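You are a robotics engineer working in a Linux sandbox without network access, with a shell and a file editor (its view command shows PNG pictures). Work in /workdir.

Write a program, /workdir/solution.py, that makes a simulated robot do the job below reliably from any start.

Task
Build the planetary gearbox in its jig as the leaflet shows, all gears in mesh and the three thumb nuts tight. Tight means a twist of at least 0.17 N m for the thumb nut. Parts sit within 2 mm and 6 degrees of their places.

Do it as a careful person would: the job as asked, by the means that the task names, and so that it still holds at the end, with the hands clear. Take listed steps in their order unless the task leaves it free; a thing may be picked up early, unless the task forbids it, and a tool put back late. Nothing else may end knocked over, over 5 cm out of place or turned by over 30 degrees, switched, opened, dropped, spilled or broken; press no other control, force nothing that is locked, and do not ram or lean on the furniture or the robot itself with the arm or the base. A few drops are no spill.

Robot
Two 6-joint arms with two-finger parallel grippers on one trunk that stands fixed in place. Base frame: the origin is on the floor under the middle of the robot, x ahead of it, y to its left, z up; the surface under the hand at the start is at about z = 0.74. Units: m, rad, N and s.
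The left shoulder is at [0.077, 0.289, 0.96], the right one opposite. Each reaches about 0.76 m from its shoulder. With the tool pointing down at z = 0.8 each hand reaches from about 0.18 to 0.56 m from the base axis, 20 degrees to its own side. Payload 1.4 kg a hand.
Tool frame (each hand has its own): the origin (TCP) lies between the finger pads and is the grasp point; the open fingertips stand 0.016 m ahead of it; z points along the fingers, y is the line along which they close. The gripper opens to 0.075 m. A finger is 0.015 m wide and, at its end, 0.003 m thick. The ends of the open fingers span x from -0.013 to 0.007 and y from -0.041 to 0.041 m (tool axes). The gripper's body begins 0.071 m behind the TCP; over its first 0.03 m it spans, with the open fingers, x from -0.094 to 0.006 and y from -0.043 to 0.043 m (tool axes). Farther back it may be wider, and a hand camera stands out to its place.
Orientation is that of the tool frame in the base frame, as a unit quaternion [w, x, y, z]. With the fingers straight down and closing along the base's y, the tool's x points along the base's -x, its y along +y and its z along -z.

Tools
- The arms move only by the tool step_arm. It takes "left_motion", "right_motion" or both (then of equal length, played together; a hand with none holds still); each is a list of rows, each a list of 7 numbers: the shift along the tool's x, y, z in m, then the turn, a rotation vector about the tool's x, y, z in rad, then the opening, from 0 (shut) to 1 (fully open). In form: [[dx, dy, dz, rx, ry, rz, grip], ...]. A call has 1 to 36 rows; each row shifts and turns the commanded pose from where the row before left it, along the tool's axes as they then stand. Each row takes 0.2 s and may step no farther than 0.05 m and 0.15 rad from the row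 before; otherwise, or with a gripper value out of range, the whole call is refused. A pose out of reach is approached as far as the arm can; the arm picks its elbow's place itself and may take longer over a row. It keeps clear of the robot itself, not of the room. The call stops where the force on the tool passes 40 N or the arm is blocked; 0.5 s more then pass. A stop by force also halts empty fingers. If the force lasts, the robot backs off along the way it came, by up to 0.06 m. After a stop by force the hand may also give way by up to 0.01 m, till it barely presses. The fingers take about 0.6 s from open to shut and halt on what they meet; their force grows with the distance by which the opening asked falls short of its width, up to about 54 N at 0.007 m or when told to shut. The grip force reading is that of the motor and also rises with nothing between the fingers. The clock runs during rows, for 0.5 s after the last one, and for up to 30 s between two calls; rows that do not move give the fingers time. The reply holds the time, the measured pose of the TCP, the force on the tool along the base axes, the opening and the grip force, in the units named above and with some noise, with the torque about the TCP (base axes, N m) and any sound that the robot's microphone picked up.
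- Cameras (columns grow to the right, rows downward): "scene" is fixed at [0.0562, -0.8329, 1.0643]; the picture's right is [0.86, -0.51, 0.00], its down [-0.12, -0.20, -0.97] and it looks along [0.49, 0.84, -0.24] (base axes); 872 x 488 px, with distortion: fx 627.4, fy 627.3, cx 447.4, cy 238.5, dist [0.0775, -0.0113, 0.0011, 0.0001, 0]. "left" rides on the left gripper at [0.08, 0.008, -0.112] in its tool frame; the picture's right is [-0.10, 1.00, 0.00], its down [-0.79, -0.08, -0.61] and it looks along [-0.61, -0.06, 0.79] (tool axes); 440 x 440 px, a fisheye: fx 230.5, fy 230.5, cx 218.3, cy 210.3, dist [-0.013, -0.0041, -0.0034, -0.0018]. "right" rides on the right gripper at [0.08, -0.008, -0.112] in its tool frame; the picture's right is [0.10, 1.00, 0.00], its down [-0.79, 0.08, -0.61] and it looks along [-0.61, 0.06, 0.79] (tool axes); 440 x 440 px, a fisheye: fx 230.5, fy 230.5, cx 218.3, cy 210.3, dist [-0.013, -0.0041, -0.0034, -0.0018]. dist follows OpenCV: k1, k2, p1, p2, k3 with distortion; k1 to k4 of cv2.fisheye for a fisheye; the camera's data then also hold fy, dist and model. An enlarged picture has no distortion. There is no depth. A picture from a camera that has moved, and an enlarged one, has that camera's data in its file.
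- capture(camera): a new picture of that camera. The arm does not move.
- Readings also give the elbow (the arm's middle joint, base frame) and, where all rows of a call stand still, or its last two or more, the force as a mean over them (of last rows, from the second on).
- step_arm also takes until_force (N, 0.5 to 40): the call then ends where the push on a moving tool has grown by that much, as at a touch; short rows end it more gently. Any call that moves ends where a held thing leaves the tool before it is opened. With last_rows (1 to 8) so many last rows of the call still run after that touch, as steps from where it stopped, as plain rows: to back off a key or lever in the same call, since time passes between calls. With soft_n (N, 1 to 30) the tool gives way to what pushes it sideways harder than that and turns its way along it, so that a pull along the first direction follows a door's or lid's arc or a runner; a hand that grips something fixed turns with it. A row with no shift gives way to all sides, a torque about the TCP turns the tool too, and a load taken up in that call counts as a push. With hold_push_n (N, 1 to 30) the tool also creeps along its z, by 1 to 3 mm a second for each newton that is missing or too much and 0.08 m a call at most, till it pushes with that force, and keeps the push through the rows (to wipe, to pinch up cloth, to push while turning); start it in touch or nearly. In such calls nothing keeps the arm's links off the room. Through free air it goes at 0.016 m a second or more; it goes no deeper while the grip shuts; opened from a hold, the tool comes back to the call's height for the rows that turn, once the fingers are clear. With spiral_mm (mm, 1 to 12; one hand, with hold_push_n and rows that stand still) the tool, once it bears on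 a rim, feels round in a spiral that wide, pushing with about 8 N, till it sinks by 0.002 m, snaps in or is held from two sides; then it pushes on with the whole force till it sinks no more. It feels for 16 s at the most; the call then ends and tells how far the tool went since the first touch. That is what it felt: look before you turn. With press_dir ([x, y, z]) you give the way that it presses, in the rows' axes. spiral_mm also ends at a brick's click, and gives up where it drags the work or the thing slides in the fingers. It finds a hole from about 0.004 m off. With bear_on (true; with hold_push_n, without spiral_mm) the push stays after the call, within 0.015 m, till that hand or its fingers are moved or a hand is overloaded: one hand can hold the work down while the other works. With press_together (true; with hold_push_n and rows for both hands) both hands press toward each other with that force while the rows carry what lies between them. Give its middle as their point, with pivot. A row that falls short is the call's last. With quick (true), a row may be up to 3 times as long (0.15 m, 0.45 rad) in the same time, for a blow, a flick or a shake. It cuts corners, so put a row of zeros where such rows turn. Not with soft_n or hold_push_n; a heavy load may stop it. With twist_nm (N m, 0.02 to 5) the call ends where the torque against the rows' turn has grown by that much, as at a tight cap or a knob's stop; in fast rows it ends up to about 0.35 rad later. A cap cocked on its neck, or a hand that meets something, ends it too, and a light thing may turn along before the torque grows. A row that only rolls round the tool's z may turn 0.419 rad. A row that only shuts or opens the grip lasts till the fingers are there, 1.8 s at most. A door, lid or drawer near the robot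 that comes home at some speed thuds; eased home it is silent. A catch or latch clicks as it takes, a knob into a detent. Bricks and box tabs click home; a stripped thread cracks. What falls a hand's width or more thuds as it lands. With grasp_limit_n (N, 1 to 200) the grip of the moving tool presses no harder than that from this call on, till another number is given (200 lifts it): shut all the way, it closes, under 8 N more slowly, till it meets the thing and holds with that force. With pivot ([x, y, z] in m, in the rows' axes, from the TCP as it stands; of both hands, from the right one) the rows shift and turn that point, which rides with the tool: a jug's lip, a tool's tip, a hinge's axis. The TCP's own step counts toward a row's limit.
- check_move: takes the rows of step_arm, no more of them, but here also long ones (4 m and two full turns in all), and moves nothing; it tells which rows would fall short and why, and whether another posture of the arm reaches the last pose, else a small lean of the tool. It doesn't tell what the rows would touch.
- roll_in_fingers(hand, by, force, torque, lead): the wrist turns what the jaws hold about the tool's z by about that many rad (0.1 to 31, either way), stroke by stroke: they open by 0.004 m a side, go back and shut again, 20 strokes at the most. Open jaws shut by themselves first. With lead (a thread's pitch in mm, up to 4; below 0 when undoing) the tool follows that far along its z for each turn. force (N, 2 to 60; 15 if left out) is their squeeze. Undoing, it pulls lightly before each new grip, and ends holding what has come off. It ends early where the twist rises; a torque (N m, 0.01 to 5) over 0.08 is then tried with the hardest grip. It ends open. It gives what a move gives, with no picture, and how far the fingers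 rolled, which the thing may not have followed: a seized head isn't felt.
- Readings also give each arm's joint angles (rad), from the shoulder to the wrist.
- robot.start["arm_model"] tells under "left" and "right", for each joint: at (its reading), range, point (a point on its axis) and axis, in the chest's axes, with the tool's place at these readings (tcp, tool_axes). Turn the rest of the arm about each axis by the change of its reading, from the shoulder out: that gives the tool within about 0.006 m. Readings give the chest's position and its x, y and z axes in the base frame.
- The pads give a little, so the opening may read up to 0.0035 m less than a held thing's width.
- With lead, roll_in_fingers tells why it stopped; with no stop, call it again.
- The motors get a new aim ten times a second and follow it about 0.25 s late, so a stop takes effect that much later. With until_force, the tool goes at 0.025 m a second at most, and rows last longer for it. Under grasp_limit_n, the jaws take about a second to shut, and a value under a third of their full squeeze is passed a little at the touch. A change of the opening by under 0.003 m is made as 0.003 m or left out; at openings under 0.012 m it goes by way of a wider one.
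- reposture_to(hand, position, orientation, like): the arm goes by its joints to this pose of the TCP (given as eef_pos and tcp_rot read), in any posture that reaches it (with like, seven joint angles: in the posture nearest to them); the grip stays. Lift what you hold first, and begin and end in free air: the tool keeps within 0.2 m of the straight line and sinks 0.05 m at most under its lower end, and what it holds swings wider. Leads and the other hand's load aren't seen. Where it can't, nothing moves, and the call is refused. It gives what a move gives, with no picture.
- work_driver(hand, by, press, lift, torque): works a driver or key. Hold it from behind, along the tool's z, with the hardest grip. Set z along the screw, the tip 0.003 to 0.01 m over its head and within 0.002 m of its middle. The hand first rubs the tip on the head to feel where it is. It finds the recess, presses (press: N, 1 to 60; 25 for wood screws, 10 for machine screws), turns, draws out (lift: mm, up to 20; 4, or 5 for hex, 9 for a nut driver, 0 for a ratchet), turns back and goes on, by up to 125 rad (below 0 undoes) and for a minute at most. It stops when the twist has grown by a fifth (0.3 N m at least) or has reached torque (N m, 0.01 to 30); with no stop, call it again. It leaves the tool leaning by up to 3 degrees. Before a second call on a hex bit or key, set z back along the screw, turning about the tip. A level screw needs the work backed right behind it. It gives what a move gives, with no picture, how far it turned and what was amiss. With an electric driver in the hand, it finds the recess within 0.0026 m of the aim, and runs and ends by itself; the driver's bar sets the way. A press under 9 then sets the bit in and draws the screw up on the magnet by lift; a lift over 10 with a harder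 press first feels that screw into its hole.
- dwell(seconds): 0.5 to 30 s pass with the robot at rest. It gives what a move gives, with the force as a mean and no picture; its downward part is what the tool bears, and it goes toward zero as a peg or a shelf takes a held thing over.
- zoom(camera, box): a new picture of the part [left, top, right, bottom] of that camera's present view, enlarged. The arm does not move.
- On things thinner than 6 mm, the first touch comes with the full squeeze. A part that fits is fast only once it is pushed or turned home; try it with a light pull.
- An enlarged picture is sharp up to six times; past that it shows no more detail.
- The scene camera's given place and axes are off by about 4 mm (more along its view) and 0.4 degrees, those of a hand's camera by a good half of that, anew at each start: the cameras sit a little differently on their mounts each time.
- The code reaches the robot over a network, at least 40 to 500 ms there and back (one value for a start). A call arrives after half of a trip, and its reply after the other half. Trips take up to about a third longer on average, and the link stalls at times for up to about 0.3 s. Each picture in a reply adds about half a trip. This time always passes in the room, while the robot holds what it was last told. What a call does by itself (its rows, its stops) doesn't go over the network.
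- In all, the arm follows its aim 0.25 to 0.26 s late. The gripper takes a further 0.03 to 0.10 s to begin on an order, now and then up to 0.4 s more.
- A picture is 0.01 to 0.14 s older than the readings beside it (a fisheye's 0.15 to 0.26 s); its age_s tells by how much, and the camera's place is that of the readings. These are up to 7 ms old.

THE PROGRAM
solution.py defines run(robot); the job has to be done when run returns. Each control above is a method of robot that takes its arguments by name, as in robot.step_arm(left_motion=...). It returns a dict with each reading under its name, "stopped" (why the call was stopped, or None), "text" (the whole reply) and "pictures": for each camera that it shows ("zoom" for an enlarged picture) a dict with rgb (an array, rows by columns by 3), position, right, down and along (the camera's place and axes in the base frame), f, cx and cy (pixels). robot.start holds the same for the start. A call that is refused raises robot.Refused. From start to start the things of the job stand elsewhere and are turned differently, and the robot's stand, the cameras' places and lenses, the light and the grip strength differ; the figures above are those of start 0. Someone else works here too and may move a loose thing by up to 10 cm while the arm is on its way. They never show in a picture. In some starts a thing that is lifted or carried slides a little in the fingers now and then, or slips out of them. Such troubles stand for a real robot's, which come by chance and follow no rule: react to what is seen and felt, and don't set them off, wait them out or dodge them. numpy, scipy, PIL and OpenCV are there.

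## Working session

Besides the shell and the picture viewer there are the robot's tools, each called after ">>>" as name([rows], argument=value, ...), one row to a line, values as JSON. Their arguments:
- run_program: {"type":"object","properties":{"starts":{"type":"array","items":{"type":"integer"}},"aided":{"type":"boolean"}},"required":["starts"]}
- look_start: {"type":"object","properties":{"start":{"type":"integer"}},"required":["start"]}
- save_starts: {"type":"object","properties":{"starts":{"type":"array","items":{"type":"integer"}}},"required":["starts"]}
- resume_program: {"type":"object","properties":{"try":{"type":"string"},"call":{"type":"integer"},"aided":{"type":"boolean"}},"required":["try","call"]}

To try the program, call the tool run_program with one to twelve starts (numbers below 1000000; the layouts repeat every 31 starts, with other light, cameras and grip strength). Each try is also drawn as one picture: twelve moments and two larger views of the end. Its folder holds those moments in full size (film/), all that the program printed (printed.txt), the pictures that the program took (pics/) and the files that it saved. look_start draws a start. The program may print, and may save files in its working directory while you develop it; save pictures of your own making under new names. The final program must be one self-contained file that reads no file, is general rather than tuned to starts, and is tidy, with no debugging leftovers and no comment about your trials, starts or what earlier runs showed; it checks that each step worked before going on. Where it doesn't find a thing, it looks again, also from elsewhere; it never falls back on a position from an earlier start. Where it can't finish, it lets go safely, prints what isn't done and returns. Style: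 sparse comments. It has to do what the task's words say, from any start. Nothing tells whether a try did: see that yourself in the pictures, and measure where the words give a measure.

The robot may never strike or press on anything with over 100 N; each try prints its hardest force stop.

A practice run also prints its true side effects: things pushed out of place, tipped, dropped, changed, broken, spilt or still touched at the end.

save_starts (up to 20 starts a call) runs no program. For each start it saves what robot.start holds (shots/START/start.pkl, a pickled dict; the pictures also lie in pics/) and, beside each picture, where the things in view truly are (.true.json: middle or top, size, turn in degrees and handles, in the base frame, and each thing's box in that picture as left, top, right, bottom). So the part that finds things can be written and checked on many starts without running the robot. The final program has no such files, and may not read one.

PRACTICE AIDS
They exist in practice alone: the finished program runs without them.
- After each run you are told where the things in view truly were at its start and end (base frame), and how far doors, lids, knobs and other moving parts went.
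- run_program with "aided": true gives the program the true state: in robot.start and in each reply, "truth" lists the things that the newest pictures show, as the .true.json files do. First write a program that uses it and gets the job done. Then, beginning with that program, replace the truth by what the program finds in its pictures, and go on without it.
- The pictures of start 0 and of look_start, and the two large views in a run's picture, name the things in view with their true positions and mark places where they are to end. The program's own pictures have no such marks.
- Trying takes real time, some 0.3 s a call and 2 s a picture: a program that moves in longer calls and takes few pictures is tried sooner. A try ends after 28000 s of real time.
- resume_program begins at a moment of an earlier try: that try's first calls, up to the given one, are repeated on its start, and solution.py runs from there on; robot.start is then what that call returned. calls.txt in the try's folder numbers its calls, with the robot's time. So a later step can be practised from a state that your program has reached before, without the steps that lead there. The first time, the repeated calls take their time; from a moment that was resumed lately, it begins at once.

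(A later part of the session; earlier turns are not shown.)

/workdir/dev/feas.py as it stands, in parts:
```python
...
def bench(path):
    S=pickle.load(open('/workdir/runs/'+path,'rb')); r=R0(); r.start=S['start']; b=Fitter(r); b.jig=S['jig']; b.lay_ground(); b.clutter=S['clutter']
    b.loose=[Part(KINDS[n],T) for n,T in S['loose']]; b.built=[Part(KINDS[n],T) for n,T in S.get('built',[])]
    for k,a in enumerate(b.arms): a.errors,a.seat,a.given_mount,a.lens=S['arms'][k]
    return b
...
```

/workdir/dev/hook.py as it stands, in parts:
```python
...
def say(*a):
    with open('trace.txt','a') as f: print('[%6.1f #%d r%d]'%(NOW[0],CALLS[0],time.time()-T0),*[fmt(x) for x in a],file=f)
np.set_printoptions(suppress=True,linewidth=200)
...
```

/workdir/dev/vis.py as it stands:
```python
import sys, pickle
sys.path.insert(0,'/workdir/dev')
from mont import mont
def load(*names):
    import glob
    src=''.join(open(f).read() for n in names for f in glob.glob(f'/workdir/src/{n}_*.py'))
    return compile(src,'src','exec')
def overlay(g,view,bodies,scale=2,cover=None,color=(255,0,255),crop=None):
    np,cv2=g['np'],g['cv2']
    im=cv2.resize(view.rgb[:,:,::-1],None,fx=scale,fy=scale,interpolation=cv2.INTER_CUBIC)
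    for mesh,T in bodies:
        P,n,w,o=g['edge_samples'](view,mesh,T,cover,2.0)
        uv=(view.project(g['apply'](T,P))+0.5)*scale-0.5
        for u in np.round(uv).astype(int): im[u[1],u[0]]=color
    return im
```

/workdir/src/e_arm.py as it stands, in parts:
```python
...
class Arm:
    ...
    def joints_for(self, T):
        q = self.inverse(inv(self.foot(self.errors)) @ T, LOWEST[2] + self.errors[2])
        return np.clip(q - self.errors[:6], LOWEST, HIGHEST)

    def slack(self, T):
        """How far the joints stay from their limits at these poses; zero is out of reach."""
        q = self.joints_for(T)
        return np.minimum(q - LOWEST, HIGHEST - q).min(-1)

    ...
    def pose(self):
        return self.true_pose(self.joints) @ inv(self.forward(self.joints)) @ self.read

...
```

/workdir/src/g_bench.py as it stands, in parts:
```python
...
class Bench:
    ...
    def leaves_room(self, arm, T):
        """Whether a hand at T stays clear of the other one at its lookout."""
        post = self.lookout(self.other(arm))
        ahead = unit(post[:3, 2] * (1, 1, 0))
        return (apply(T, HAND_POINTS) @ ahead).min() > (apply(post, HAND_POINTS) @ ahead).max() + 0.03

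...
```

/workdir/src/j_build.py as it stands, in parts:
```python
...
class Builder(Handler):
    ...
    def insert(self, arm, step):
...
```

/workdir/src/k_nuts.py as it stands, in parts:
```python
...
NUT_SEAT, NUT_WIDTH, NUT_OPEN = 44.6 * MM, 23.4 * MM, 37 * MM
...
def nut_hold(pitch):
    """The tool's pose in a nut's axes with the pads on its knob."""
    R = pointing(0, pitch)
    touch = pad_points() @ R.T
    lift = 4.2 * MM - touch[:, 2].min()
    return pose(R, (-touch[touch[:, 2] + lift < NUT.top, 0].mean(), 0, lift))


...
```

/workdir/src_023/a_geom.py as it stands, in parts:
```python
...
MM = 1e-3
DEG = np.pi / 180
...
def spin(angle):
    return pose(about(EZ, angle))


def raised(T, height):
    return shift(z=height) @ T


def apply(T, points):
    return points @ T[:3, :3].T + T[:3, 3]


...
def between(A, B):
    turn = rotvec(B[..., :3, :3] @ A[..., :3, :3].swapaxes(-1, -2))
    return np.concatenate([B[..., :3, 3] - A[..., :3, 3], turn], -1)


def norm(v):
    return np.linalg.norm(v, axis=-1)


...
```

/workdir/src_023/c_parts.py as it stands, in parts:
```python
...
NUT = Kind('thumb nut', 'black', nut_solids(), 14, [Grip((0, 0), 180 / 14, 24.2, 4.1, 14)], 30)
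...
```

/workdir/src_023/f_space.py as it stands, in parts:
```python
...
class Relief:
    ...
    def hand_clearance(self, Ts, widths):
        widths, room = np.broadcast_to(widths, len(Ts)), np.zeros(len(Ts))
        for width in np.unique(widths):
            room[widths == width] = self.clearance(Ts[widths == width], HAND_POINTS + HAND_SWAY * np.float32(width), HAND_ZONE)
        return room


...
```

```bash
cd /workdir; cat > dev/t45.py <<'E'
import sys,pickle; sys.path.insert(0,'/workdir/dev')
from feas import *
J=pickle.load(open('/workdir/dev/jigposes.pkl','rb')); print(type(J), len(J)); print(J if not isinstance(J,dict) else list(J.items())[:3])
E
OMP_NUM_THREADS=1 python dev/t45.py | cut -c1-600; grep -l jigposes dev/*.py; cat src/a_geom.py | head -113 | grep -n "^def " 
```

```text
<class 'dict'> 4
[(0, [{'T': array([[ 0.99901517,  0.04388229, -0.00656059,  0.50027742],
       [-0.04407543,  0.9984843 , -0.03296143, -0.02865745],
       [ 0.00510422,  0.03321813,  0.99943509,  0.76579575],
       [ 0.        ,  0.        ,  0.        ,  1.        ]]), 'score': np.float64(0.7584942202760805), 'cam': array([[ 0.8998,  0.0301,  0.4354,  0.3286],
       [ 0.3265, -0.7085, -0.6256,  0.1273],
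       [ 0.2895,  0.7051, -0.6473,  1.0795],
       [ 0.    ,  0.    ,  0.    ,  1.    ]]), 'side': 'left', 'q': array([ 0.777,  0.447,  1.264,  1.147,  1.758, -0.4  ]), 'cmd': array([[-0.37938596,  0.863839  ,  0.33143397,  0.38857148],
       [ 0.90624941,  0.41914113, -0.05507024,  0.04248156],
       [-0.18648943,  0.27946896, -0.94186984,  0.99001544],
       [ 0.        ,  0.        ,  0.        ,  1.        ]]), 'F': [-1.0, 2.6, -1.4], 'tool': array([[-0.37652215,  0.86687334,  0.32674407,  0.3875    ],
       [ 0.90682304,  0.41701604, -0.06139706,  0.0457    ],
       [-0.18948099,  0.2731817 , -0.94311649,  0.987     ],
       [ 0.        ,  0.        ,  0.        ,  1.        ]])}, {'T': array([[ 0.99908789,  0.04248434, -0.00429784,  0.49661874],
       [-0.04261885,  0.99834501, -0.03861186, -0.02612815],
       [ 0.00265033,  0.03875981,  0.99924504,  0.76949481],
       [ 0.        ,  0.        ,  0.        ,  1.        ]]), 'score': np.float64(0.7513883874276464), 'cam': array([[ 0.3643,  0.4103,  0.8361,  0.3046],
       [ 0.9046, -0.3693, -0.2129,  0.0155],
       [ 0.2213,  0.8339, -0.5057,  1.0067],
       [ 0.    ,  0.    ,  0.    ,  1.    ]]), 'side': 'left', 'q': array([0.799, 0.735, 1.011, 1.133, 1.906, 0.424]), 'cmd': array([[-0.86893658,  0.27650912,  0.41047769,  0.41579067],
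       [ 0.32880445,  0.94241243,  0.06120815, -0.01235161],
       [-0.36991467,  0.18815289, -0.90981406,  0.93123446],
       [ 0.        ,  0.        ,  0.        ,  1.        ]]), 'F': [-2.6, 4.1, -1.5], 'tool': array([[-0.86812289,  0.28400904,  0.40706451,  0.4159    ],
       [ 0.33300664,  0.94141348,  0.05335947, -0.0117    ],
       [-0.36806145,  0.18187776, -0.91183949,  0.9332    ],
       [ 0.        ,  0.        ,  0.        ,  1.        ]])}, {'T': array([[ 0.99898146,  0.04266432, -0.01469016,  0.49337381],
       [-0.04309723,  0.99860414, -0.03053508, -0.02926044],
       [ 0.01336689,  0.03113709,  0.99942574,  0.76743773],
       [ 0.        ,  0.        ,  0.        ,  1.        ]]), 'score': np.float64(0.6482821700918594), 'cam': array([[ 0.9695, -0.1752,  0.1717,  0.4749],
       [ 0.0077, -0.6778, -0.7352,  0.1455],
       [ 0.2452,  0.7141, -0.6558,  1.0138],
       [ 0.    ,  0.    ,  0.    ,  1.    ]]), 'side': 'left', 'q': array([ 0.588,  0.792,  0.967,  1.08 ,  1.569, -0.895]), 'cmd': array([[-0.05767514,  0.96780449,  0.2450062 ,  0.49919885],
       [ 0.98028647,  0.10135538, -0.169604  ,  0.04631389],
       [-0.18897621,  0.23039433, -0.95457134,  0.9199532 ],
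       [ 0.        ,  0.        ,  0.        ,  1.        ]]), 'F': [2.9, -2.0, 0.5], 'tool': array([[-0.06211176,  0.9671226 ,  0.246609  ,  0.4991    ],
       [ 0.98024914,  0.10559389, -0.16721711,  0.0479    ],
       [-0.18775985,  0.23135211, -0.95457972,  0.9207    ],
       [ 0.        ,  0.        ,  0.        ,  1.        ]])}, {'T': array([[ 0.99932569,  0.03480412, -0.01169776,  0.50204224],
       [-0.03520633,  0.99872628, -0.0361432 , -0.03276999],
       [ 0.01042493,  0.03653067,  0.99927816,  0.76199905],
       [ 0.        ,  0.        ,  0.        ,  1.        ]]), 'score': np.float64(0.7500281605503735), 'cam': array([[ 0.6322,  0.2237,  0.7418,  0.2292],
       [ 0.7732, -0.2432, -0.5857,  0.1618],
       [ 0.0494,  0.9439, -0.3267,  1.0383],
       [ 0.    ,  0.    ,  0.    ,  1.    ]]), 'side': 'left', 'q': array([ 0.691, -0.082,  1.929,  0.714,  1.618,  0.077]), 'cmd': array([[-0.69077497,  0.56103441,  0.45614727,  0.32828253],
       [ 0.46602811,  0.82778624, -0.31239037,  0.08244544],
       [-0.55285418, -0.003214  , -0.83327182,  0.99130779],
       [ 0.        ,  0.        ,  0.        ,  1.        ]]), 'F': [1.6, -1.3, 0.9], 'tool': array([[-0.68956978,  0.56678596,  0.45082946,  0.329     ],
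       [ 0.47285573,  0.82386183, -0.31250463,  0.0831    ],
       [-0.54854442, -0.00231645, -0.83611821,  0.9887    ],
       [ 0.        ,  0.        ,  0.        ,  1.        ]])}, {'T': array([[ 0.99910763,  0.0407946 , -0.01094269,  0.49287672],
       [-0.04112495,  0.99864509, -0.03188624, -0.03429842],
       [ 0.00962708,  0.0323078 ,  0.9994316 ,  0.7609128 ],
       [ 0.        ,  0.        ,  0.        ,  1.        ]]), 'score': np.float64(0.7481979768025793), 'cam': array([[ 0.7283,  0.3315,  0.5998,  0.3586],
       [ 0.6786, -0.2267, -0.6987,  0.198 ],
       [-0.0957,  0.9158, -0.39  ,  0.9924],
       [ 0.    ,  0.    ,  0.    ,  1.    ]]), 'side': 'left', 'q': array([ 0.396,  0.36 ,  1.611,  0.728,  1.29 , -0.239]), 'cmd': array([[-0.69484388,  0.66862145,  0.26483454,  0.43843116],
       [ 0.54262105,  0.72910752, -0.41709066,  0.10052285],
       [-0.47196862, -0.14610809, -0.86942397,  0.93806671],
       [ 0.        ,  0.        ,  0.        ,  1.        ]]), 'F': [-3.6, -0.1, 0.1], 'tool': array([[-0.69596648,  0.66421835,  0.27284547,  0.4378    ],
       [ 0.53812996,  0.73402542, -0.41427386,  0.1032    ],
       [-0.47544381, -0.14149439, -0.86829288,  0.9346    ],
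       [ 0.        ,  0.        ,  0.        ,  1.        ]])}, {'T': array([[ 0.99912701,  0.04112729, -0.00733303,  0.49443283],
       [-0.04132469,  0.99871954, -0.02918122, -0.0300191 ],
       [ 0.0061235 ,  0.02945878,  0.99954724,  0.7690063 ],
       [ 0.        ,  0.        ,  0.        ,  1.        ]]), 'score': np.float64(0.6869030279861268), 'cam': array([[ 0.2091,  0.5196,  0.8284,  0.3435],
       [ 0.9627,  0.0393, -0.2676,  0.0185],
       [-0.1716,  0.8536, -0.492 ,  0.9451],
       [ 0.    ,  0.    ,  0.    ,  1.    ]]), 'side': 'left', 'q': array([0.637, 0.719, 1.293, 0.705, 1.585, 0.553]), 'cmd': array([[-0.93339354,  0.1150007 ,  0.33992844,  0.45565894],
       [ 0.03569837,  0.97231744, -0.23092083, -0.02003102],
       [-0.35707441, -0.20340512, -0.91166015,  0.87097833],
       [ 0.        ,  0.        ,  0.        ,  1.        ]]), 'F': [-2.1, 1.6, 0.4], 'tool': array([[-0.93345576,  0.11798988,  0.33873107,  0.4542    ],
       [ 0.03827434,  0.9717221 , -0.23300482, -0.0179    ],
       [-0.35664468, -0.20453498, -0.91157557,  0.8735    ],
       [ 0.        ,  0.        ,  0.        ,  1.        ]])}, {'T': array([[ 0.99928432,  0.03636194, -0.01042364,  0.49728274],
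       [-0.03670197,  0.99872939, -0.0345336 , -0.03427579],
       [ 0.00915468,  0.03489145,  0.99934918,  0.76149885],
       [ 0.        ,  0.        ,  0.        ,  1.        ]]), 'score': np.float64(0.7589977736620072), 'cam': array([[ 0.9045,  0.0103,  0.4264,  0.3424],
       [ 0.3894, -0.4274, -0.8159,  0.2298],
       [ 0.1738,  0.9041, -0.3905,  1.01  ],
       [ 0.    ,  0.    ,  0.    ,  1.    ]]), 'side': 'left', 'q': array([ 0.464,  0.124,  1.847,  0.67 ,  1.377, -0.593]), 'cmd': array([[-0.35214147,  0.87590736,  0.32982221,  0.40049429],
       [ 0.79482027,  0.46594138, -0.3887922 ,  0.12059323],
       [-0.49422376,  0.12523952, -0.8602662 ,  0.94958742],
       [ 0.        ,  0.        ,  0.        ,  1.        ]]), 'F': [2.2, -1.9, 0.1], 'tool': array([[-0.35932838,  0.87121532,  0.33446523,  0.4012    ],
       [ 0.79264459,  0.47409057, -0.38334409,  0.1202    ],
       [-0.49254206,  0.12736565, -0.8609183 ,  0.9522    ],
       [ 0.        ,  0.        ,  0.        ,  1.        ]])}, {'T': array([[ 0.99914021,  0.04115514, -0.00500895,  0.49285183],
       [-0.04131506,  0.99843483, -0.03769569, -0.03208348],
       [ 0.00344973,  0.03787022,  0.99927671,  0.76930594],
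       [ 0.        ,  0.        ,  0.        ,  1.        ]]), 'score': np.float64(0.6777414916137326), 'cam': array([[ 0.2452,  0.4168,  0.8754,  0.3229],
       [ 0.9694, -0.0926, -0.2273,  0.0428],
       [-0.0136,  0.9043, -0.4267,  0.93  ],
       [ 0.    ,  0.    ,  0.    ,  1.    ]]), 'side': 'left', 'q': array([0.665, 0.599, 1.52 , 0.583, 1.747, 0.482]), 'cmd': array([[-0.88625369,  0.15191698,  0.43757927,  0.44267401],
       [ 0.10854053,  0.98649623, -0.12265453,  0.01068627],
       [-0.45030361, -0.06120794, -0.89077508,  0.86757844],
       [ 0.        ,  0.        ,  0.        ,  1.        ]]), 'F': [-0.8, 1.0, 1.2], 'tool': array([[-0.88509322,  0.15872895,  0.43751012,  0.4407    ],
       [ 0.11661393,  0.98569312, -0.12169739,  0.0129    ],
       [-0.45056762, -0.05669377, -0.89094031,  0.8667    ],
       [ 0.        ,  0.        ,  0.        ,  1.        ]])}, {'T': array([[ 0.99933277,  0.03440959, -0.01224686,  0.49631451],
       [-0.03480168,  0.99883634, -0.03338861, -0.03234066],
       [ 0.01108372,  0.03379254,  0.99936741,  0.76854917],
       [ 0.        ,  0.        ,  0.        ,  1.        ]]), 'score': np.float64(0.7163483319292838), 'cam': array([[ 0.302 ,  0.4431,  0.8441,  0.3112],
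       [ 0.9316,  0.0506, -0.3599,  0.0642],
       [-0.2022,  0.8951, -0.3974,  0.931 ],
       [ 0.    ,  0.    ,  0.    ,  1.    ]]), 'side': 'left', 'q': array([0.613, 0.476, 1.724, 0.408, 1.541, 0.457]), 'cmd': array([[-0.8910374 ,  0.22231033,  0.39576568,  0.4262197 ],
       [ 0.09115896,  0.94173835, -0.32375752,  0.01509912],
       [-0.44468236, -0.25240247, -0.85938966,  0.87352321],
       [ 0.        ,  0.        ,  0.        ,  1.        ]]), 'F': [1.8, -1.7, 0.1], 'tool': array([[-0.89252642,  0.21553884,  0.39615602,  0.424     ],
       [ 0.08829365,  0.94491492, -0.31518253,  0.0146    ],
       [-0.44226781, -0.24633068, -0.86239224,  0.8721    ],
       [ 0.        ,  0.        ,  0.        ,  1.        ]])}, {'T': array([[ 0.9993564 ,  0.03274896, -0.01463894,  0.49724975],
       [-0.03319774,  0.99895088, -0.03154446, -0.03203472],
       [ 0.01359053,  0.03201014,  0.99939514,  0.7667694 ],
       [ 0.        ,  0.        ,  0.        ,  1.        ]]), 'score': np.float64(0.684142585417354), 'cam': array([[ 0.5573,  0.362 ,  0.7472,  0.3368],
       [ 0.8123, -0.0514, -0.5809,  0.1054],
       [-0.1719,  0.9307, -0.3228,  0.9416],
       [ 0.    ,  0.    ,  0.    ,  1.    ]]), 'side': 'left', 'q': array([0.555, 0.443, 1.709, 0.412, 1.401, 0.154]), 'cmd': array([[-0.79357923,  0.48740691,  0.36423415,  0.43749049],
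       [ 0.31925124,  0.84312995, -0.43267832,  0.02760042],
       [-0.51798712, -0.22708232, -0.82469568,  0.8924818 ],
       [ 0.        ,  0.        ,  0.        ,  1.        ]]), 'F': [-1.3, 1.5, -1.6], 'tool': array([[-0.794923  ,  0.48000504,  0.37106952,  0.4365    ],
       [ 0.31358232,  0.84863841, -0.4260035 ,  0.0261    ],
       [-0.51938767, -0.22227914, -0.82512328,  0.8921    ],
       [ 0.        ,  0.        ,  0.        ,  1.        ]])}, {'T': array([[ 0.99919173,  0.03816578, -0.01261997,  0.49607267],
       [-0.03856728,  0.998702  , -0.03326973, -0.03366802],
       [ 0.01133382,  0.03372956,  0.99936673,  0.76789134],
       [ 0.        ,  0.        ,  0.        ,  1.        ]]), 'score': np.float64(0.6755908114592282), 'cam': array([[ 0.8291,  0.1038,  0.5494,  0.3756],
       [ 0.5462, -0.3605, -0.7561,  0.1348],
       [ 0.1195,  0.9269, -0.3556,  0.9264],
       [ 0.    ,  0.    ,  0.    ,  1.    ]]), 'side': 'left', 'q': array([ 0.59 ,  0.503,  1.679,  0.412,  1.466, -0.302]), 'cmd': array([[-0.49426861,  0.78637383,  0.37056003,  0.44883689],
       [ 0.69440098,  0.61359704, -0.37590684,  0.03436647],
       [-0.52297784,  0.0715183 , -0.84934052,  0.87104932],
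       [ 0.        ,  0.        ,  0.        ,  1.        ]]), 'F': [-3.8, 2.3, -0.1], 'tool': array([[-0.49844504,  0.78327563,  0.37152634,  0.4495    ],
       [ 0.69071804,  0.61779994, -0.37580823,  0.0336    ],
       [-0.52389038,  0.0693002 , -0.84896193,  0.8724    ],
       [ 0.        ,  0.        ,  0.        ,  1.        ]])}, {'T': array([[ 9.98634934e-01,  5.22327327e-02, -1.04825136e-04,
         4.90966567e-01],
       [-5.22184745e-02,  9.98311249e-01, -2.54534935e-02,
        -2.93923960e-02],
       [-1.22485741e-03,  2.54242216e-02,  9.99676002e-01,
         7.69146682e-01],
       [ 0.00000000e+00,  0.00000000e+00,  0.00000000e+00,
         1.00000000e+00]]), 'score': np.float64(0.7031694082508504), 'cam': array([[ 0.5975,  0.5079,  0.6205,  0.3875],
       [ 0.8009, -0.4165, -0.4303,  0.0655],
       [ 0.0399,  0.754 , -0.6556,  0.9873],
       [ 0.    ,  0.    ,  0.    ,  1.    ]]), 'side': 'left', 'q': array([0.623, 1.061, 0.553, 1.328, 1.607, 0.073]), 'cmd': array([[-0.83896319,  0.51474835,  0.17656417,  0.46890175],
       [ 0.50933206,  0.85699901, -0.07831701,  0.00903322],
       [-0.19162888,  0.0242247 , -0.98116846,  0.89271141],
       [ 0.        ,  0.        ,  0.        ,  1.        ]]), 'F': [-1.5, 2.6, -0.5], 'tool': array([[-0.83632647,  0.51676862,  0.18305256,  0.4696    ],
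       [ 0.51036762,  0.85581751, -0.08426915,  0.0091    ],
       [-0.20020723,  0.02294758, -0.9794848 ,  0.8935    ],
       [ 0.        ,  0.        ,  0.        ,  1.        ]])}, {'T': array([[ 0.99879304,  0.04789556, -0.01088511,  0.49311927],
       [-0.04813583,  0.99857593, -0.02300117, -0.03145629],
       [ 0.00976795,  0.02349737,  0.99967618,  0.76636254],
       [ 0.        ,  0.        ,  0.        ,  1.        ]]), 'score': np.float64(0.6557424065013454), 'cam': array([[ 0.6495,  0.4804,  0.5894,  0.3824],
       [ 0.746 , -0.253 , -0.616 ,  0.1076],
       [-0.1468,  0.8398, -0.5227,  1.003 ],
       [ 0.    ,  0.    ,  0.    ,  1.    ]]), 'side': 'left', 'q': array([ 0.538,  0.735,  1.038,  1.038,  1.374, -0.021]), 'cmd': array([[-0.7962213 ,  0.57939507,  0.1741637 ,  0.45963005],
       [ 0.5036272 ,  0.79426117, -0.33986591,  0.02392554],
       [-0.3352481 , -0.1828949 , -0.92420678,  0.92807652],
       [ 0.        ,  0.        ,  0.        ,  1.        ]]), 'F': [4.3, -2.1, -0.1], 'tool': array([[-0.79945869,  0.57512228,  0.17349397,  0.4599    ],
       [ 0.50226577,  0.79837928, -0.33214398,  0.0248    ],
       [-0.32953739, -0.17839531, -0.92713549,  0.9269    ],
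       [ 0.        ,  0.        ,  0.        ,  1.        ]])}, {'T': array([[ 0.99926764,  0.03581128, -0.01348057,  0.49514122],
       [-0.03615687,  0.9989992 , -0.02633035, -0.03087368],
       [ 0.01252415,  0.02679848,  0.9995624 ,  0.76493602],
       [ 0.        ,  0.        ,  0.        ,  1.        ]]), 'score': np.float64(0.6713102941592289), 'cam': array([[ 0.4705,  0.497 ,  0.729 ,  0.3342],
       [ 0.8633, -0.0888, -0.4968,  0.115 ],
       [-0.1822,  0.8632, -0.4709,  0.9943],
       [ 0.    ,  0.    ,  0.    ,  1.    ]]), 'side': 'left', 'q': array([0.522, 0.478, 1.471, 0.771, 1.414, 0.19 ]), 'cmd': array([[-0.88256033,  0.37928253,  0.27790652,  0.43316019],
       [ 0.2800508 ,  0.89878526, -0.33727824,  0.04842858],
       [-0.37770202, -0.21984046, -0.89945058,  0.92696016],
< truncated lines 171-2504 >
...06,  0.09163018, -0.1086    ],
       [-0.3462305 ,  0.04984912, -0.93682416,  0.9677    ],
       [ 0.        ,  0.        ,  0.        ,  1.        ]])}, {'T': array([[ 0.99961918, -0.00816331, -0.02636004,  0.55042781],
       [ 0.00797751,  0.99994264, -0.0071461 , -0.07045922],
       [ 0.02641686,  0.00693309,  0.99962697,  0.77046344],
       [ 0.        ,  0.        ,  0.        ,  1.        ]]), 'score': np.float64(0.6605842923846943), 'cam': array([[-0.2785,  0.5831,  0.7632,  0.3894],
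       [ 0.9444,  0.0215,  0.3281, -0.1567],
       [ 0.1749,  0.8121, -0.5566,  1.0366],
       [ 0.    ,  0.    ,  0.    ,  1.    ]]), 'side': 'right', 'q': array([0.34 , 0.665, 1.038, 1.115, 1.421, 0.202]), 'cmd': array([[-0.95216829, -0.18964868,  0.2396016 ,  0.4902354 ],
       [-0.1279766 ,  0.95951643,  0.25089882, -0.11174375],
       [-0.2774843 ,  0.2082345 , -0.93789171,  0.9575752 ],
       [ 0.        ,  0.        ,  0.        ,  1.        ]]), 'F': [-5.1, -0.8, -0.5], 'tool': array([[-0.95074911, -0.18774338,  0.24663444,  0.4903    ],
       [-0.12618227,  0.9612073 ,  0.24527241, -0.1126    ],
       [-0.2831151 ,  0.20207164, -0.93755688,  0.9564    ],
       [ 0.        ,  0.        ,  0.        ,  1.        ]])}, {'T': array([[ 0.99951731, -0.00709623, -0.03024564,  0.55072913],
       [ 0.00705556,  0.99997406, -0.00145104, -0.07192025],
       [ 0.03025516,  0.00123694,  0.99954144,  0.77118409],
       [ 0.        ,  0.        ,  0.        ,  1.        ]]), 'score': np.float64(0.7456076815530885), 'cam': array([[-0.5177,  0.4782,  0.7095,  0.4046],
       [ 0.8544,  0.245 ,  0.4582, -0.1921],
       [ 0.0452,  0.8434, -0.5355,  1.0165],
       [ 0.    ,  0.    ,  0.    ,  1.    ]]), 'side': 'right', 'q': array([ 0.335,  0.658,  1.108,  1.044,  1.457, -0.084]), 'cmd': array([[-0.85552868, -0.43810023,  0.27593274,  0.50041386],
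       [-0.39043341,  0.89591142,  0.21190678, -0.13231578],
       [-0.3400477 ,  0.07355897, -0.93752687,  0.94135817],
       [ 0.        ,  0.        ,  0.        ,  1.        ]]), 'F': [-1.2, -0.4, -0.7], 'tool': array([[-0.85965586, -0.43526854,  0.26745672,  0.4988    ],
       [-0.38781744,  0.89679707,  0.2129616 , -0.1312    ],
       [-0.33254989,  0.07934931, -0.93974159,  0.939     ],
       [ 0.        ,  0.        ,  0.        ,  1.        ]])}, {'T': array([[ 0.99966825, -0.00657711, -0.02490248,  0.54826539],
       [ 0.00645693,  0.99996713, -0.00490322, -0.07023722],
       [ 0.02493391,  0.0047408 ,  0.99967786,  0.77210258],
       [ 0.        ,  0.        ,  0.        ,  1.        ]]), 'score': np.float64(0.700330098375336), 'cam': array([[-0.6345,  0.3776,  0.6744,  0.4254],
       [ 0.7726,  0.2857,  0.5669, -0.2008],
       [ 0.0215,  0.8808, -0.473 ,  0.9675],
       [ 0.    ,  0.    ,  0.    ,  1.    ]]), 'side': 'right', 'q': array([ 0.332,  0.679,  1.248,  0.826,  1.408, -0.222]), 'cmd': array([[-0.76579595, -0.56794963,  0.30164513,  0.51544252],
       [-0.49767438,  0.82046628,  0.28134551, -0.12475008],
       [-0.40727973,  0.0653322 , -0.91096373,  0.89755303],
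       [ 0.        ,  0.        ,  0.        ,  1.        ]]), 'F': [-4.0, -0.2, -1.2], 'tool': array([[-0.77004877, -0.56227028,  0.30145816,  0.5153    ],
       [-0.49452688,  0.82458781,  0.27476918, -0.1248    ],
       [-0.40307328,  0.06250651, -0.9130306 ,  0.8984    ],
       [ 0.        ,  0.        ,  0.        ,  1.        ]])}, {'T': array([[ 0.99968936, -0.00385118, -0.02462434,  0.54934665],
       [ 0.00355446,  0.99992069, -0.01208205, -0.07376296],
       [ 0.02466892,  0.01199077,  0.99962376,  0.77077537],
       [ 0.        ,  0.        ,  0.        ,  1.        ]]), 'score': np.float64(0.7354537714484448), 'cam': array([[ 0.2781,  0.4983,  0.8212,  0.3665],
       [ 0.9567, -0.2205, -0.1901, -0.0258],
       [ 0.0863,  0.8385, -0.5381,  1.0228],
       [ 0.    ,  0.    ,  0.    ,  1.    ]]), 'side': 'right', 'q': array([0.532, 0.688, 1.035, 1.119, 1.759, 0.901]), 'cmd': array([[-0.86112761,  0.37090686,  0.34768857,  0.4760213 ],
       [ 0.38854146,  0.92120509, -0.02041341, -0.05180989],
       [-0.32786396,  0.11751287, -0.93738783,  0.94537652],
       [ 0.        ,  0.        ,  0.        ,  1.        ]]), 'F': [3.0, 1.8, 0.5], 'tool': array([[-0.86481241,  0.36488744,  0.34490093,  0.4762    ],
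       [ 0.3842717 ,  0.92312725, -0.01308958, -0.0513    ],
       [-0.32316367,  0.12121564, -0.93854782,  0.9455    ],
       [ 0.        ,  0.        ,  0.        ,  1.        ]])}, {'T': array([[ 0.99966024, -0.00876478, -0.02454764,  0.54544556],
       [ 0.00862076,  0.99994504, -0.00596681, -0.07124222],
       [ 0.02459859,  0.00575316,  0.99968085,  0.77104107],
       [ 0.        ,  0.        ,  0.        ,  1.        ]]), 'score': np.float64(0.6668480186926004), 'cam': array([[-0.8285,  0.29  ,  0.4792,  0.4704],
       [ 0.545 ,  0.6141,  0.5708, -0.1714],
       [-0.1287,  0.734 , -0.6668,  0.9696],
       [ 0.    ,  0.    ,  0.    ,  1.    ]]), 'side': 'right', 'q': array([ 0.449,  1.072,  0.614,  1.239,  1.588, -0.454]), 'cmd': array([[-0.6006957 , -0.77542368,  0.19463501,  0.5343545 ],
       [-0.77849032,  0.62274399,  0.07837569, -0.09630815],
       [-0.18198215, -0.10444153, -0.97773947,  0.87397108],
       [ 0.        ,  0.        ,  0.        ,  1.        ]]), 'F': [-5.1, -3.1, -0.9], 'tool': array([[-0.60179713, -0.77292581,  0.20106192,  0.5338    ],
       [-0.77681281,  0.62495714,  0.07739795, -0.0965    ],
       [-0.18547796, -0.10960961, -0.97651608,  0.8751    ],
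       [ 0.        ,  0.        ,  0.        ,  1.        ]])}, {'T': array([[ 0.99957727, -0.00832821, -0.02785531,  0.55133886],
       [ 0.00753341,  0.99956491, -0.02851721, -0.07134181],
       [ 0.02808069,  0.02829531,  0.99920511,  0.77643708],
       [ 0.        ,  0.        ,  0.        ,  1.        ]]), 'score': np.float64(0.752027902781), 'cam': array([[ 0.1369,  0.3787,  0.9153,  0.2968],
       [ 0.9733,  0.1207, -0.1956,  0.0202],
       [-0.1846,  0.9176, -0.3521,  0.972 ],
       [ 0.    ,  0.    ,  0.    ,  1.    ]]), 'side': 'right', 'q': array([0.801, 0.677, 1.178, 1.079, 2.108, 0.929]), 'cmd': array([[-0.83816776,  0.22572052,  0.4965129 ,  0.4211867 ],
       [ 0.12307481,  0.96513827, -0.23099938, -0.00881791],
       [-0.5313449 , -0.132508  , -0.83672829,  0.91974243],
       [ 0.        ,  0.        ,  0.        ,  1.        ]]), 'F': [2.6, 4.1, -0.4], 'tool': array([[-0.84257327,  0.22009969,  0.4915551 ,  0.4197    ],
       [ 0.12003746,  0.96647051, -0.22699287, -0.0077    ],
       [-0.52503457, -0.1322531 , -0.84074242,  0.9194    ],
       [ 0.        ,  0.        ,  0.        ,  1.        ]])}, {'T': array([[ 0.99963819, -0.00780045, -0.02574202,  0.5495277 ],
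       [ 0.00739398,  0.99984708, -0.01584769, -0.07214789],
       [ 0.0258617 ,  0.01565162,  0.999543  ,  0.77431074],
       [ 0.        ,  0.        ,  0.        ,  1.        ]]), 'score': np.float64(0.7289408382314778), 'cam': array([[ 0.2578,  0.4423,  0.8591,  0.368 ],
       [ 0.9652, -0.1588, -0.2078, -0.0228],
       [ 0.0446,  0.8827, -0.4678,  0.9632],
       [ 0.    ,  0.    ,  0.    ,  1.    ]]), 'side': 'right', 'q': array([0.559, 0.688, 1.241, 0.883, 1.847, 0.881]), 'cmd': array([[-0.84908425,  0.33756147,  0.40633507,  0.48192845],
       [ 0.34389984,  0.93709574, -0.05987048, -0.05188088],
       [-0.40098483,  0.08890348, -0.91176057,  0.89382476],
       [ 0.        ,  0.        ,  0.        ,  1.        ]]), 'F': [-4.2, -2.6, -1.0], 'tool': array([[-0.84689422,  0.34146537,  0.40764149,  0.4823    ],
       [ 0.34652876,  0.93585363, -0.06399838, -0.0509    ],
       [-0.403346  ,  0.08705964, -0.9108966 ,  0.8951    ],
       [ 0.        ,  0.        ,  0.        ,  1.        ]])}, {'T': array([[ 0.99947697, -0.00909001, -0.03103474,  0.55135314],
       [ 0.0088502 ,  0.99992998, -0.00785608, -0.07152995],
       [ 0.03110398,  0.0075773 ,  0.99948743,  0.77091016],
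       [ 0.        ,  0.        ,  0.        ,  1.        ]]), 'score': np.float64(0.7591034148235938), 'cam': array([[ 0.2078,  0.5924,  0.7784,  0.3717],
       [ 0.9512, -0.308 , -0.0196, -0.099 ],
       [ 0.2281,  0.7444, -0.6274,  1.0589],
       [ 0.    ,  0.    ,  0.    ,  1.    ]]), 'side': 'right', 'q': array([0.36 , 0.597, 1.103, 1.14 , 1.496, 0.709]), 'cmd': array([[-0.92230774,  0.29359255,  0.2513003 ,  0.47406025],
       [ 0.34313934,  0.92127525,  0.18305002, -0.100696  ],
       [-0.17777463,  0.25505947, -0.95044245,  0.9718291 ],
       [ 0.        ,  0.        ,  0.        ,  1.        ]]), 'F': [2.7, 0.6, -0.3], 'tool': array([[-0.9202633 ,  0.29932705,  0.25202931,  0.4745    ],
       [ 0.34726864,  0.92157702,  0.17349435, -0.1005    ],
       [-0.18033287,  0.24718236, -0.95204041,  0.9694    ],
       [ 0.        ,  0.        ,  0.        ,  1.        ]])}, {'T': array([[ 0.9996681 , -0.01143272, -0.0230863 ,  0.54597574],
       [ 0.01139622,  0.9999336 , -0.00171172, -0.07161278],
       [ 0.02310433,  0.00144806,  0.99973201,  0.77093444],
       [ 0.        ,  0.        ,  0.        ,  1.        ]]), 'score': np.float64(0.6365038022004529), 'cam': array([[-0.7484,  0.2747,  0.6036,  0.4268],
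       [ 0.6133,  0.6329,  0.4725, -0.1467],
       [-0.2523,  0.7239, -0.6422,  1.005 ],
       [ 0.    ,  0.    ,  0.    ,  1.    ]]), 'side': 'right', 'q': array([ 0.529,  0.867,  0.855,  1.15 ,  1.738, -0.304]), 'cmd': array([[-0.65373552, -0.689941  ,  0.31082355,  0.50868174],
       [-0.72891236,  0.684469  , -0.01374629, -0.08611765],
       [-0.20326495, -0.23554957, -0.95036822,  0.91426223],
       [ 0.        ,  0.        ,  0.        ,  1.        ]]), 'F': [3.2, 1.5, -0.9], 'tool': array([[-0.65722641, -0.68671851,  0.31059803,  0.5076    ],
       [-0.72532039,  0.68828861, -0.01300455, -0.0851    ],
       [-0.20485062, -0.23383002, -0.95045239,  0.9143    ],
       [ 0.        ,  0.        ,  0.        ,  1.        ]])}, {'T': array([[ 0.99959632, -0.0037546 , -0.02816204,  0.54975338],
       [ 0.00333411,  0.99988249, -0.01496327, -0.06927706],
       [ 0.02821491,  0.01486333,  0.99949137,  0.77778737],
       [ 0.        ,  0.        ,  0.        ,  1.        ]]), 'score': np.float64(0.7168984987160841), 'cam': array([[-0.2377,  0.3123,  0.9198,  0.3387],
       [ 0.9402,  0.3119,  0.137 , -0.0935],
       [-0.2441,  0.8973, -0.3677,  0.9522],
       [ 0.    ,  0.    ,  0.    ,  1.    ]]), 'side': 'right', 'q': array([0.614, 0.527, 1.531, 0.649, 1.957, 0.314]), 'cmd': array([[-0.82654146, -0.14631708,  0.54352602,  0.46294856],
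       [-0.2294228 ,  0.96934639, -0.08793604, -0.07756482],
       [-0.51399844, -0.19738005, -0.83477345,  0.89911403],
       [ 0.        ,  0.        ,  0.        ,  1.        ]]), 'F': [2.7, 1.1, -0.2], 'tool': array([[-0.82979855, -0.15714317,  0.53548146,  0.4627    ],
       [-0.23573275,  0.96842783, -0.08110248, -0.0767    ],
       [-0.50583045, -0.19352923, -0.8406438 ,  0.8978    ],
       [ 0.        ,  0.        ,  0.        ,  1.        ]])}, {'T': array([[ 0.99959071, -0.00824904, -0.02739294,  0.55224736],
       [ 0.00821226,  0.99996522, -0.00145484, -0.06842744],
       [ 0.02740398,  0.00122929,  0.99962368,  0.77539927],
       [ 0.        ,  0.        ,  0.        ,  1.        ]]), 'score': np.float64(0.7365931357214576), 'cam': array([[-0.5201,  0.3341,  0.786 ,  0.3419],
       [ 0.849 ,  0.1029,  0.5181, -0.2438],
       [ 0.0922,  0.9369, -0.3372,  0.967 ],
       [ 0.    ,  0.    ,  0.    ,  1.    ]]), 'side': 'right', 'q': array([ 0.229,  0.244,  1.859,  0.513,  1.325, -0.129]), 'cmd': array([[-0.79114924, -0.44912475,  0.41517446,  0.44758879],
       [-0.31412896,  0.88081474,  0.35424341, -0.1735762 ],
       [-0.52479127,  0.14984108, -0.837939  ,  0.91839634],
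       [ 0.        ,  0.        ,  0.        ,  1.        ]]), 'F': [3.3, 1.1, -0.6], 'tool': array([[-0.79351011, -0.44469763,  0.41543437,  0.4473    ],
       [-0.31277309,  0.88361057,  0.3484327 , -0.1735    ],
       [-0.5220294 ,  0.14654817, -0.84024338,  0.9166    ],
       [ 0.        ,  0.        ,  0.        ,  1.        ]])}, {'T': array([[ 9.99674961e-01, -9.89481307e-03, -2.34960629e-02,
         5.47420564e-01],
       [ 9.89244517e-03,  9.99951045e-01, -2.17011944e-04,
        -6.84910006e-02],
       [ 2.34970600e-02, -1.54921076e-05,  9.99723906e-01,
         7.71450235e-01],
       [ 0.00000000e+00,  0.00000000e+00,  0.00000000e+00,
         1.00000000e+00]]), 'score': np.float64(0.7304367243627683), 'cam': array([[-0.8534,  0.2409,  0.4622,  0.4422],
       [ 0.5189,  0.3088,  0.7971, -0.2758],
       [ 0.0493,  0.9201, -0.3885,  0.9595],
       [ 0.    ,  0.    ,  0.    ,  1.    ]]), 'side': 'right', 'q': array([ 0.199,  0.592,  1.381,  0.834,  1.171, -0.644]), 'cmd': array([[-0.55596119, -0.80366308,  0.21220932,  0.5042079 ],
       [-0.67849194,  0.58625655,  0.44266461, -0.16825199],
       [-0.48016231,  0.10212203, -0.87121481,  0.90275122],
       [ 0.        ,  0.        ,  0.        ,  1.        ]]), 'F': [-3.6, 0.5, -0.4], 'tool': array([[-0.55399358, -0.80342441,  0.21817502,  0.5039    ],
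       [-0.67825725,  0.58753206,  0.44133115, -0.169     ],
       [-0.48276103,  0.09651583, -0.87041742,  0.9026    ],
       [ 0.        ,  0.        ,  0.        ,  1.        ]])}, {'T': array([[ 0.99957531, -0.00264601, -0.02902073,  0.54836819],
       [ 0.00209197,  0.99981529, -0.01910497, -0.07341282],
       [ 0.02906592,  0.01903614,  0.99939622,  0.77880669],
       [ 0.        ,  0.        ,  0.        ,  1.        ]]), 'score': np.float64(0.711663015683538), 'cam': array([[ 0.2483,  0.2486,  0.9362,  0.3623],
       [ 0.9528, -0.2371, -0.1897, -0.0083],
       [ 0.1749,  0.9391, -0.2957,  0.9111],
       [ 0.    ,  0.    ,  0.    ,  1.    ]]), 'side': 'right', 'q': array([0.6  , 0.595, 1.583, 0.426, 1.913, 0.915]), 'cmd': array([[-0.73394397,  0.32916327,  0.59411933,  0.49071358],
       [ 0.40471222,  0.91441984, -0.00666084, -0.0338484 ],
       [-0.54546701,  0.23555867, -0.80434933,  0.86894654],
       [ 0.        ,  0.        ,  0.        ,  1.        ]]), 'F': [1.7, 1.2, -0.8], 'tool': array([[-0.74173395,  0.32319378,  0.58768745,  0.489     ],
       [ 0.39595605,  0.91825451, -0.00524105, -0.0338    ],
       [-0.54134052,  0.22881094, -0.80907107,  0.8661    ],
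       [ 0.        ,  0.        ,  0.        ,  1.        ]])}])]
dev/t13.py
dev/t14.py
dev/t2.py
dev/t3.py
dev/t45.py
23:def rot(v):
27:def rotvec(R):
31:def pose(R=np.eye(3), p=(0, 0, 0)):
37:def inv(T):
42:def shift(x=0.0, y=0.0, z=0.0):
46:def about(axis, angle):
50:def spin(angle):
54:def raised(T, height):
58:def apply(T, points):
62:def moved(T, step):
67:def between(A, B):
72:def norm(v):
76:def unit(v):
80:def wrap(angle, period=2 * np.pi):
84:def tilt_of(T):
88:def yaw_of(T):
92:def aligning(a, b):
101:def polar(radius, angle):
105:def leeway(shift_mm, tilt_deg, turn_deg, rise_mm=None):
111:def pointing(heading, pitch):
```

```bash
cd /workdir; cat > dev/t45.py <<'E'
import sys,pickle,glob,re; sys.path.insert(0,'/workdir/dev')
from feas import *
seen={}
for f in sorted(glob.glob('/workdir/runs/02[237]_start*/state_16.pkl')):
    s=int(re.search(r'start(\d+)',f).group(1)); seen[s%31]=f
rows=[]
for lay,f in seen.items():
    S=pickle.load(open(f,'rb')); rows.append((S['jig'][0,3],lay,f))
rows.sort()
print(len(rows),'layouts')
def ranges(b,nut,least):
    relief=b.relief(nut); seated = pose(p=apply(b.jig, np.r_[nut.T[:2, 3], NUT_SEAT])); out={e:[] for e in least}
    for arm, pitch in itertools.product(b.arms, np.arange(7, 57, 7) * DEG):
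        headings = np.arctan2(*(seated[:3, 3] - arm.shoulder)[1::-1]) + np.arange(-104, 105, 4) * DEG
        Ts = seated @ spin(headings) @ nut_hold(pitch)
        ok0 = (arm.slack(Ts) > 0.12) & (arm.slack(raised(Ts, 0.04)) > 0.04) & [b.leaves_room(arm, T) for T in Ts]
        ok0[ok0] = relief.hand_clearance(Ts[ok0], NUT_OPEN + 4 * MM) > 1 * MM
        el=np.minimum(arm.joints_for(Ts)[:,2],arm.joints_for(raised(Ts,0.025))[:,2])/DEG
        for e in least:
            ok=ok0&(el>e)
            for low, high in np.flatnonzero(np.diff(np.r_[0, ok, 0])).reshape(-1, 2):
                out[e].append((headings[high-1]-headings[low]-1.5*pitch,arm.name[0],pitch/DEG,(headings[high-1]-headings[low])/DEG))
    return ' '.join('%s%02.0f:%3.0f'%max(out[e])[1:] if out[e] else '-------' for e in least)
for x,lay,f in rows[::4]+rows[-5:]:
    b=bench(f[len('/workdir/runs/'):]); nuts=sorted([p for p in b.built if p.kind is NUT],key=lambda p:(-round(p.T[0,3],3),p.T[1,3]))
    print('%2d x%.3f y%+.3f'%(lay,x,b.jig[1,3]),' | '.join(ranges(b,n,(0,36,44,52)) for n in nuts[:2]))
E
OMP_NUM_THREADS=1 python dev/t45.py | cut -c1-200
```

```text
28 layouts
17 x0.439 y-0.130 r07:208 r07:208 r07:208 r07:208 | r07:208 r07:208 r07:208 r07:208
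 0 x0.486 y-0.043 r35:136 r28:120 r35:120 r35:112 | r07:208 r07:208 r07:208 r07:208
 3 x0.499 y-0.081 r35:140 r35:136 r35:128 r42:128 | r07:208 r07:208 r07:208 r07:208
 8 x0.531 y+0.026 l42:104 l42:104 l56:120 l56:112 | r28:144 r28:136 r28:128 r35:128
29 x0.541 y-0.067 r42:112 r49:120 r49:112 r49:104 | r14:176 r14:176 r14:176 r21:152
 5 x0.581 y+0.030 l56: 96 l56: 96 l56: 88 l56: 80 | r42:120 r42:112 r49:120 r49:112
13 x0.586 y-0.091 r56:112 r49: 96 r56:104 r56: 96 | r28:144 r28:136 r28:128 r35:128
30 x0.585 y-0.077 r49: 96 r56:104 r49: 88 r56: 88 | r28:136 r28:136 r35:136 r42:132
13 x0.586 y-0.091 r56:112 r49: 96 r56:104 r56: 96 | r28:144 r28:136 r28:128 r35:128
 9 x0.587 y-0.077 r49: 96 r56:104 r56: 96 r56: 88 | r28:136 r35:140 r28:120 r35:120
15 x0.588 y+0.012 l56: 88 l56: 88 l56: 80 l56: 64 | r42:120 r42:120 r42:112 r42:104
22 x0.597 y-0.144 r49:104 r56:112 r49: 96 r56: 96 | r28:152 r28:144 r28:136 r35:128
```

```bash
cd /workdir; cat > dev/t46.py <<'E'
import sys,pickle,glob,re; sys.path.insert(0,'/workdir/dev')
from feas import *
E=[];
for f in sorted(glob.glob('/workdir/runs/027_start*/log.pkl')):
    L=pickle.load(open(f,'rb')); tr=open(f.replace('log.pkl','trace.txt')).read()
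    tn=float(re.search(r'\[ *([\d.]+) #\d+ r\d+\] SCREW',tr).group(1)) if 'SCREW' in tr else 1e9
    for t,name,read,aim,F,M,w,q in L:
        if aim is None or t>tn: continue
        d=between(aim,read); E.append((q[2]/DEG,norm(d[:3])*1e3,norm(F),t>200))
E=np.array(E)
for a,b in ((20,24),(24,28),(28,32),(32,36),(36,42),(42,50),(50,60),(60,80),(80,140)):
    m=(E[:,0]>=a)&(E[:,0]<b); 
    if m.any(): print(a,b,m.sum(),'late',int(E[m,3].sum()),'err med %.1f p90 %.1f max %.1f'%tuple(np.percentile(E[m,1],[50,90,100])),'F med %.1f p90 %.1f max %.1f'%tuple(np.percentile(E[m,2],[50,90,100])))
E
OMP_NUM_THREADS=1 python dev/t46.py | cut -c1-200; grep -h -B2 "force on the tool passed\|passed 40\|blocked" runs/027_start{146,153,132}/trace.txt | grep -v "stops so far" | cut -c1-170 | head -20; grep -h "STOP" runs/027_start*/trace.txt | sed -E 's/^\[[^]]*\] //; s/row [0-9]+//; s/\((left|right) hand\)//' | cut -c1-70 | sort | uniq -c | sort -rn | head
```

```text
20 24 2 late 1 err med 2.8 p90 3.3 max 3.4 F med 1.9 p90 2.6 max 2.8
24 28 2 late 2 err med 1.3 p90 1.5 max 1.6 F med 2.2 p90 2.8 max 2.9
28 32 1 late 1 err med 3.1 p90 3.1 max 3.1 F med 5.8 p90 5.8 max 5.8
32 36 15 late 5 err med 1.8 p90 2.6 max 6.4 F med 4.2 p90 5.4 max 5.6
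36 42 78 late 27 err med 1.7 p90 3.1 max 4.0 F med 2.9 p90 5.4 max 7.4
42 50 257 late 194 err med 2.1 p90 3.8 max 22.9 F med 3.0 p90 5.7 max 7.5
50 60 816 late 658 err med 1.9 p90 3.9 max 329.8 F med 2.5 p90 5.1 max 8.9
60 80 1613 late 1354 err med 1.7 p90 3.8 max 209.2 F med 2.1 p90 4.4 max 10.7
80 140 1167 late 910 err med 1.6 p90 3.2 max 211.4 F med 1.7 p90 3.1 max 6.8
[ 600.6 #460 r1430]     TRUE gearbox spider [78.0 -263.0 -12.1] yaw -81 tilt 0
[ 600.6 #460 r1430]     TRUE thumb nut [-29.4 -247.2 -17.7] yaw -170 tilt 0
[ 601.6 #460 r1430] STOP stopped in row 2 (right hand): the force on the tool passed its limit at 40 N (the readings are from after the stop); the commande
--
[ 666.5 #497 r1500] mesh error 8.89
[ 673.0 #500 r1512]     TRUE planet gear [13.5 -0.2 31.2] yaw -18 tilt 1
[ 675.1 #500 r1512] STOP stopped in row 1 (right hand): the force on the tool passed its limit at 40 N (the readings are from after the stop); the commande
--
[1533.8 #891 r4706] NUT v423 0.46 z 52.11 [0.2 -0.4] tilt 0.4 jig [541.2 22.3]
[1545.5 #897 r4774]     TRUE thumb nut [-26.1 44.4 50.5] yaw 112 tilt 0
[1548.0 #897 r4774] STOP stopped in row 7 (left hand): the force on the tool passed its limit at 40 N (the readings are from after the stop); the commanded
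     84 STOP stopped in  : the force on the tool changed by as much as was ask
     34 STOP stopped in  : the torque grew by the amount asked; the commanded 
      9 STOP stopped in  : the held thing left the tool; the commanded pose is
      8 STOP stopped in  : the force on the tool passed its limit at 40 N (the
```

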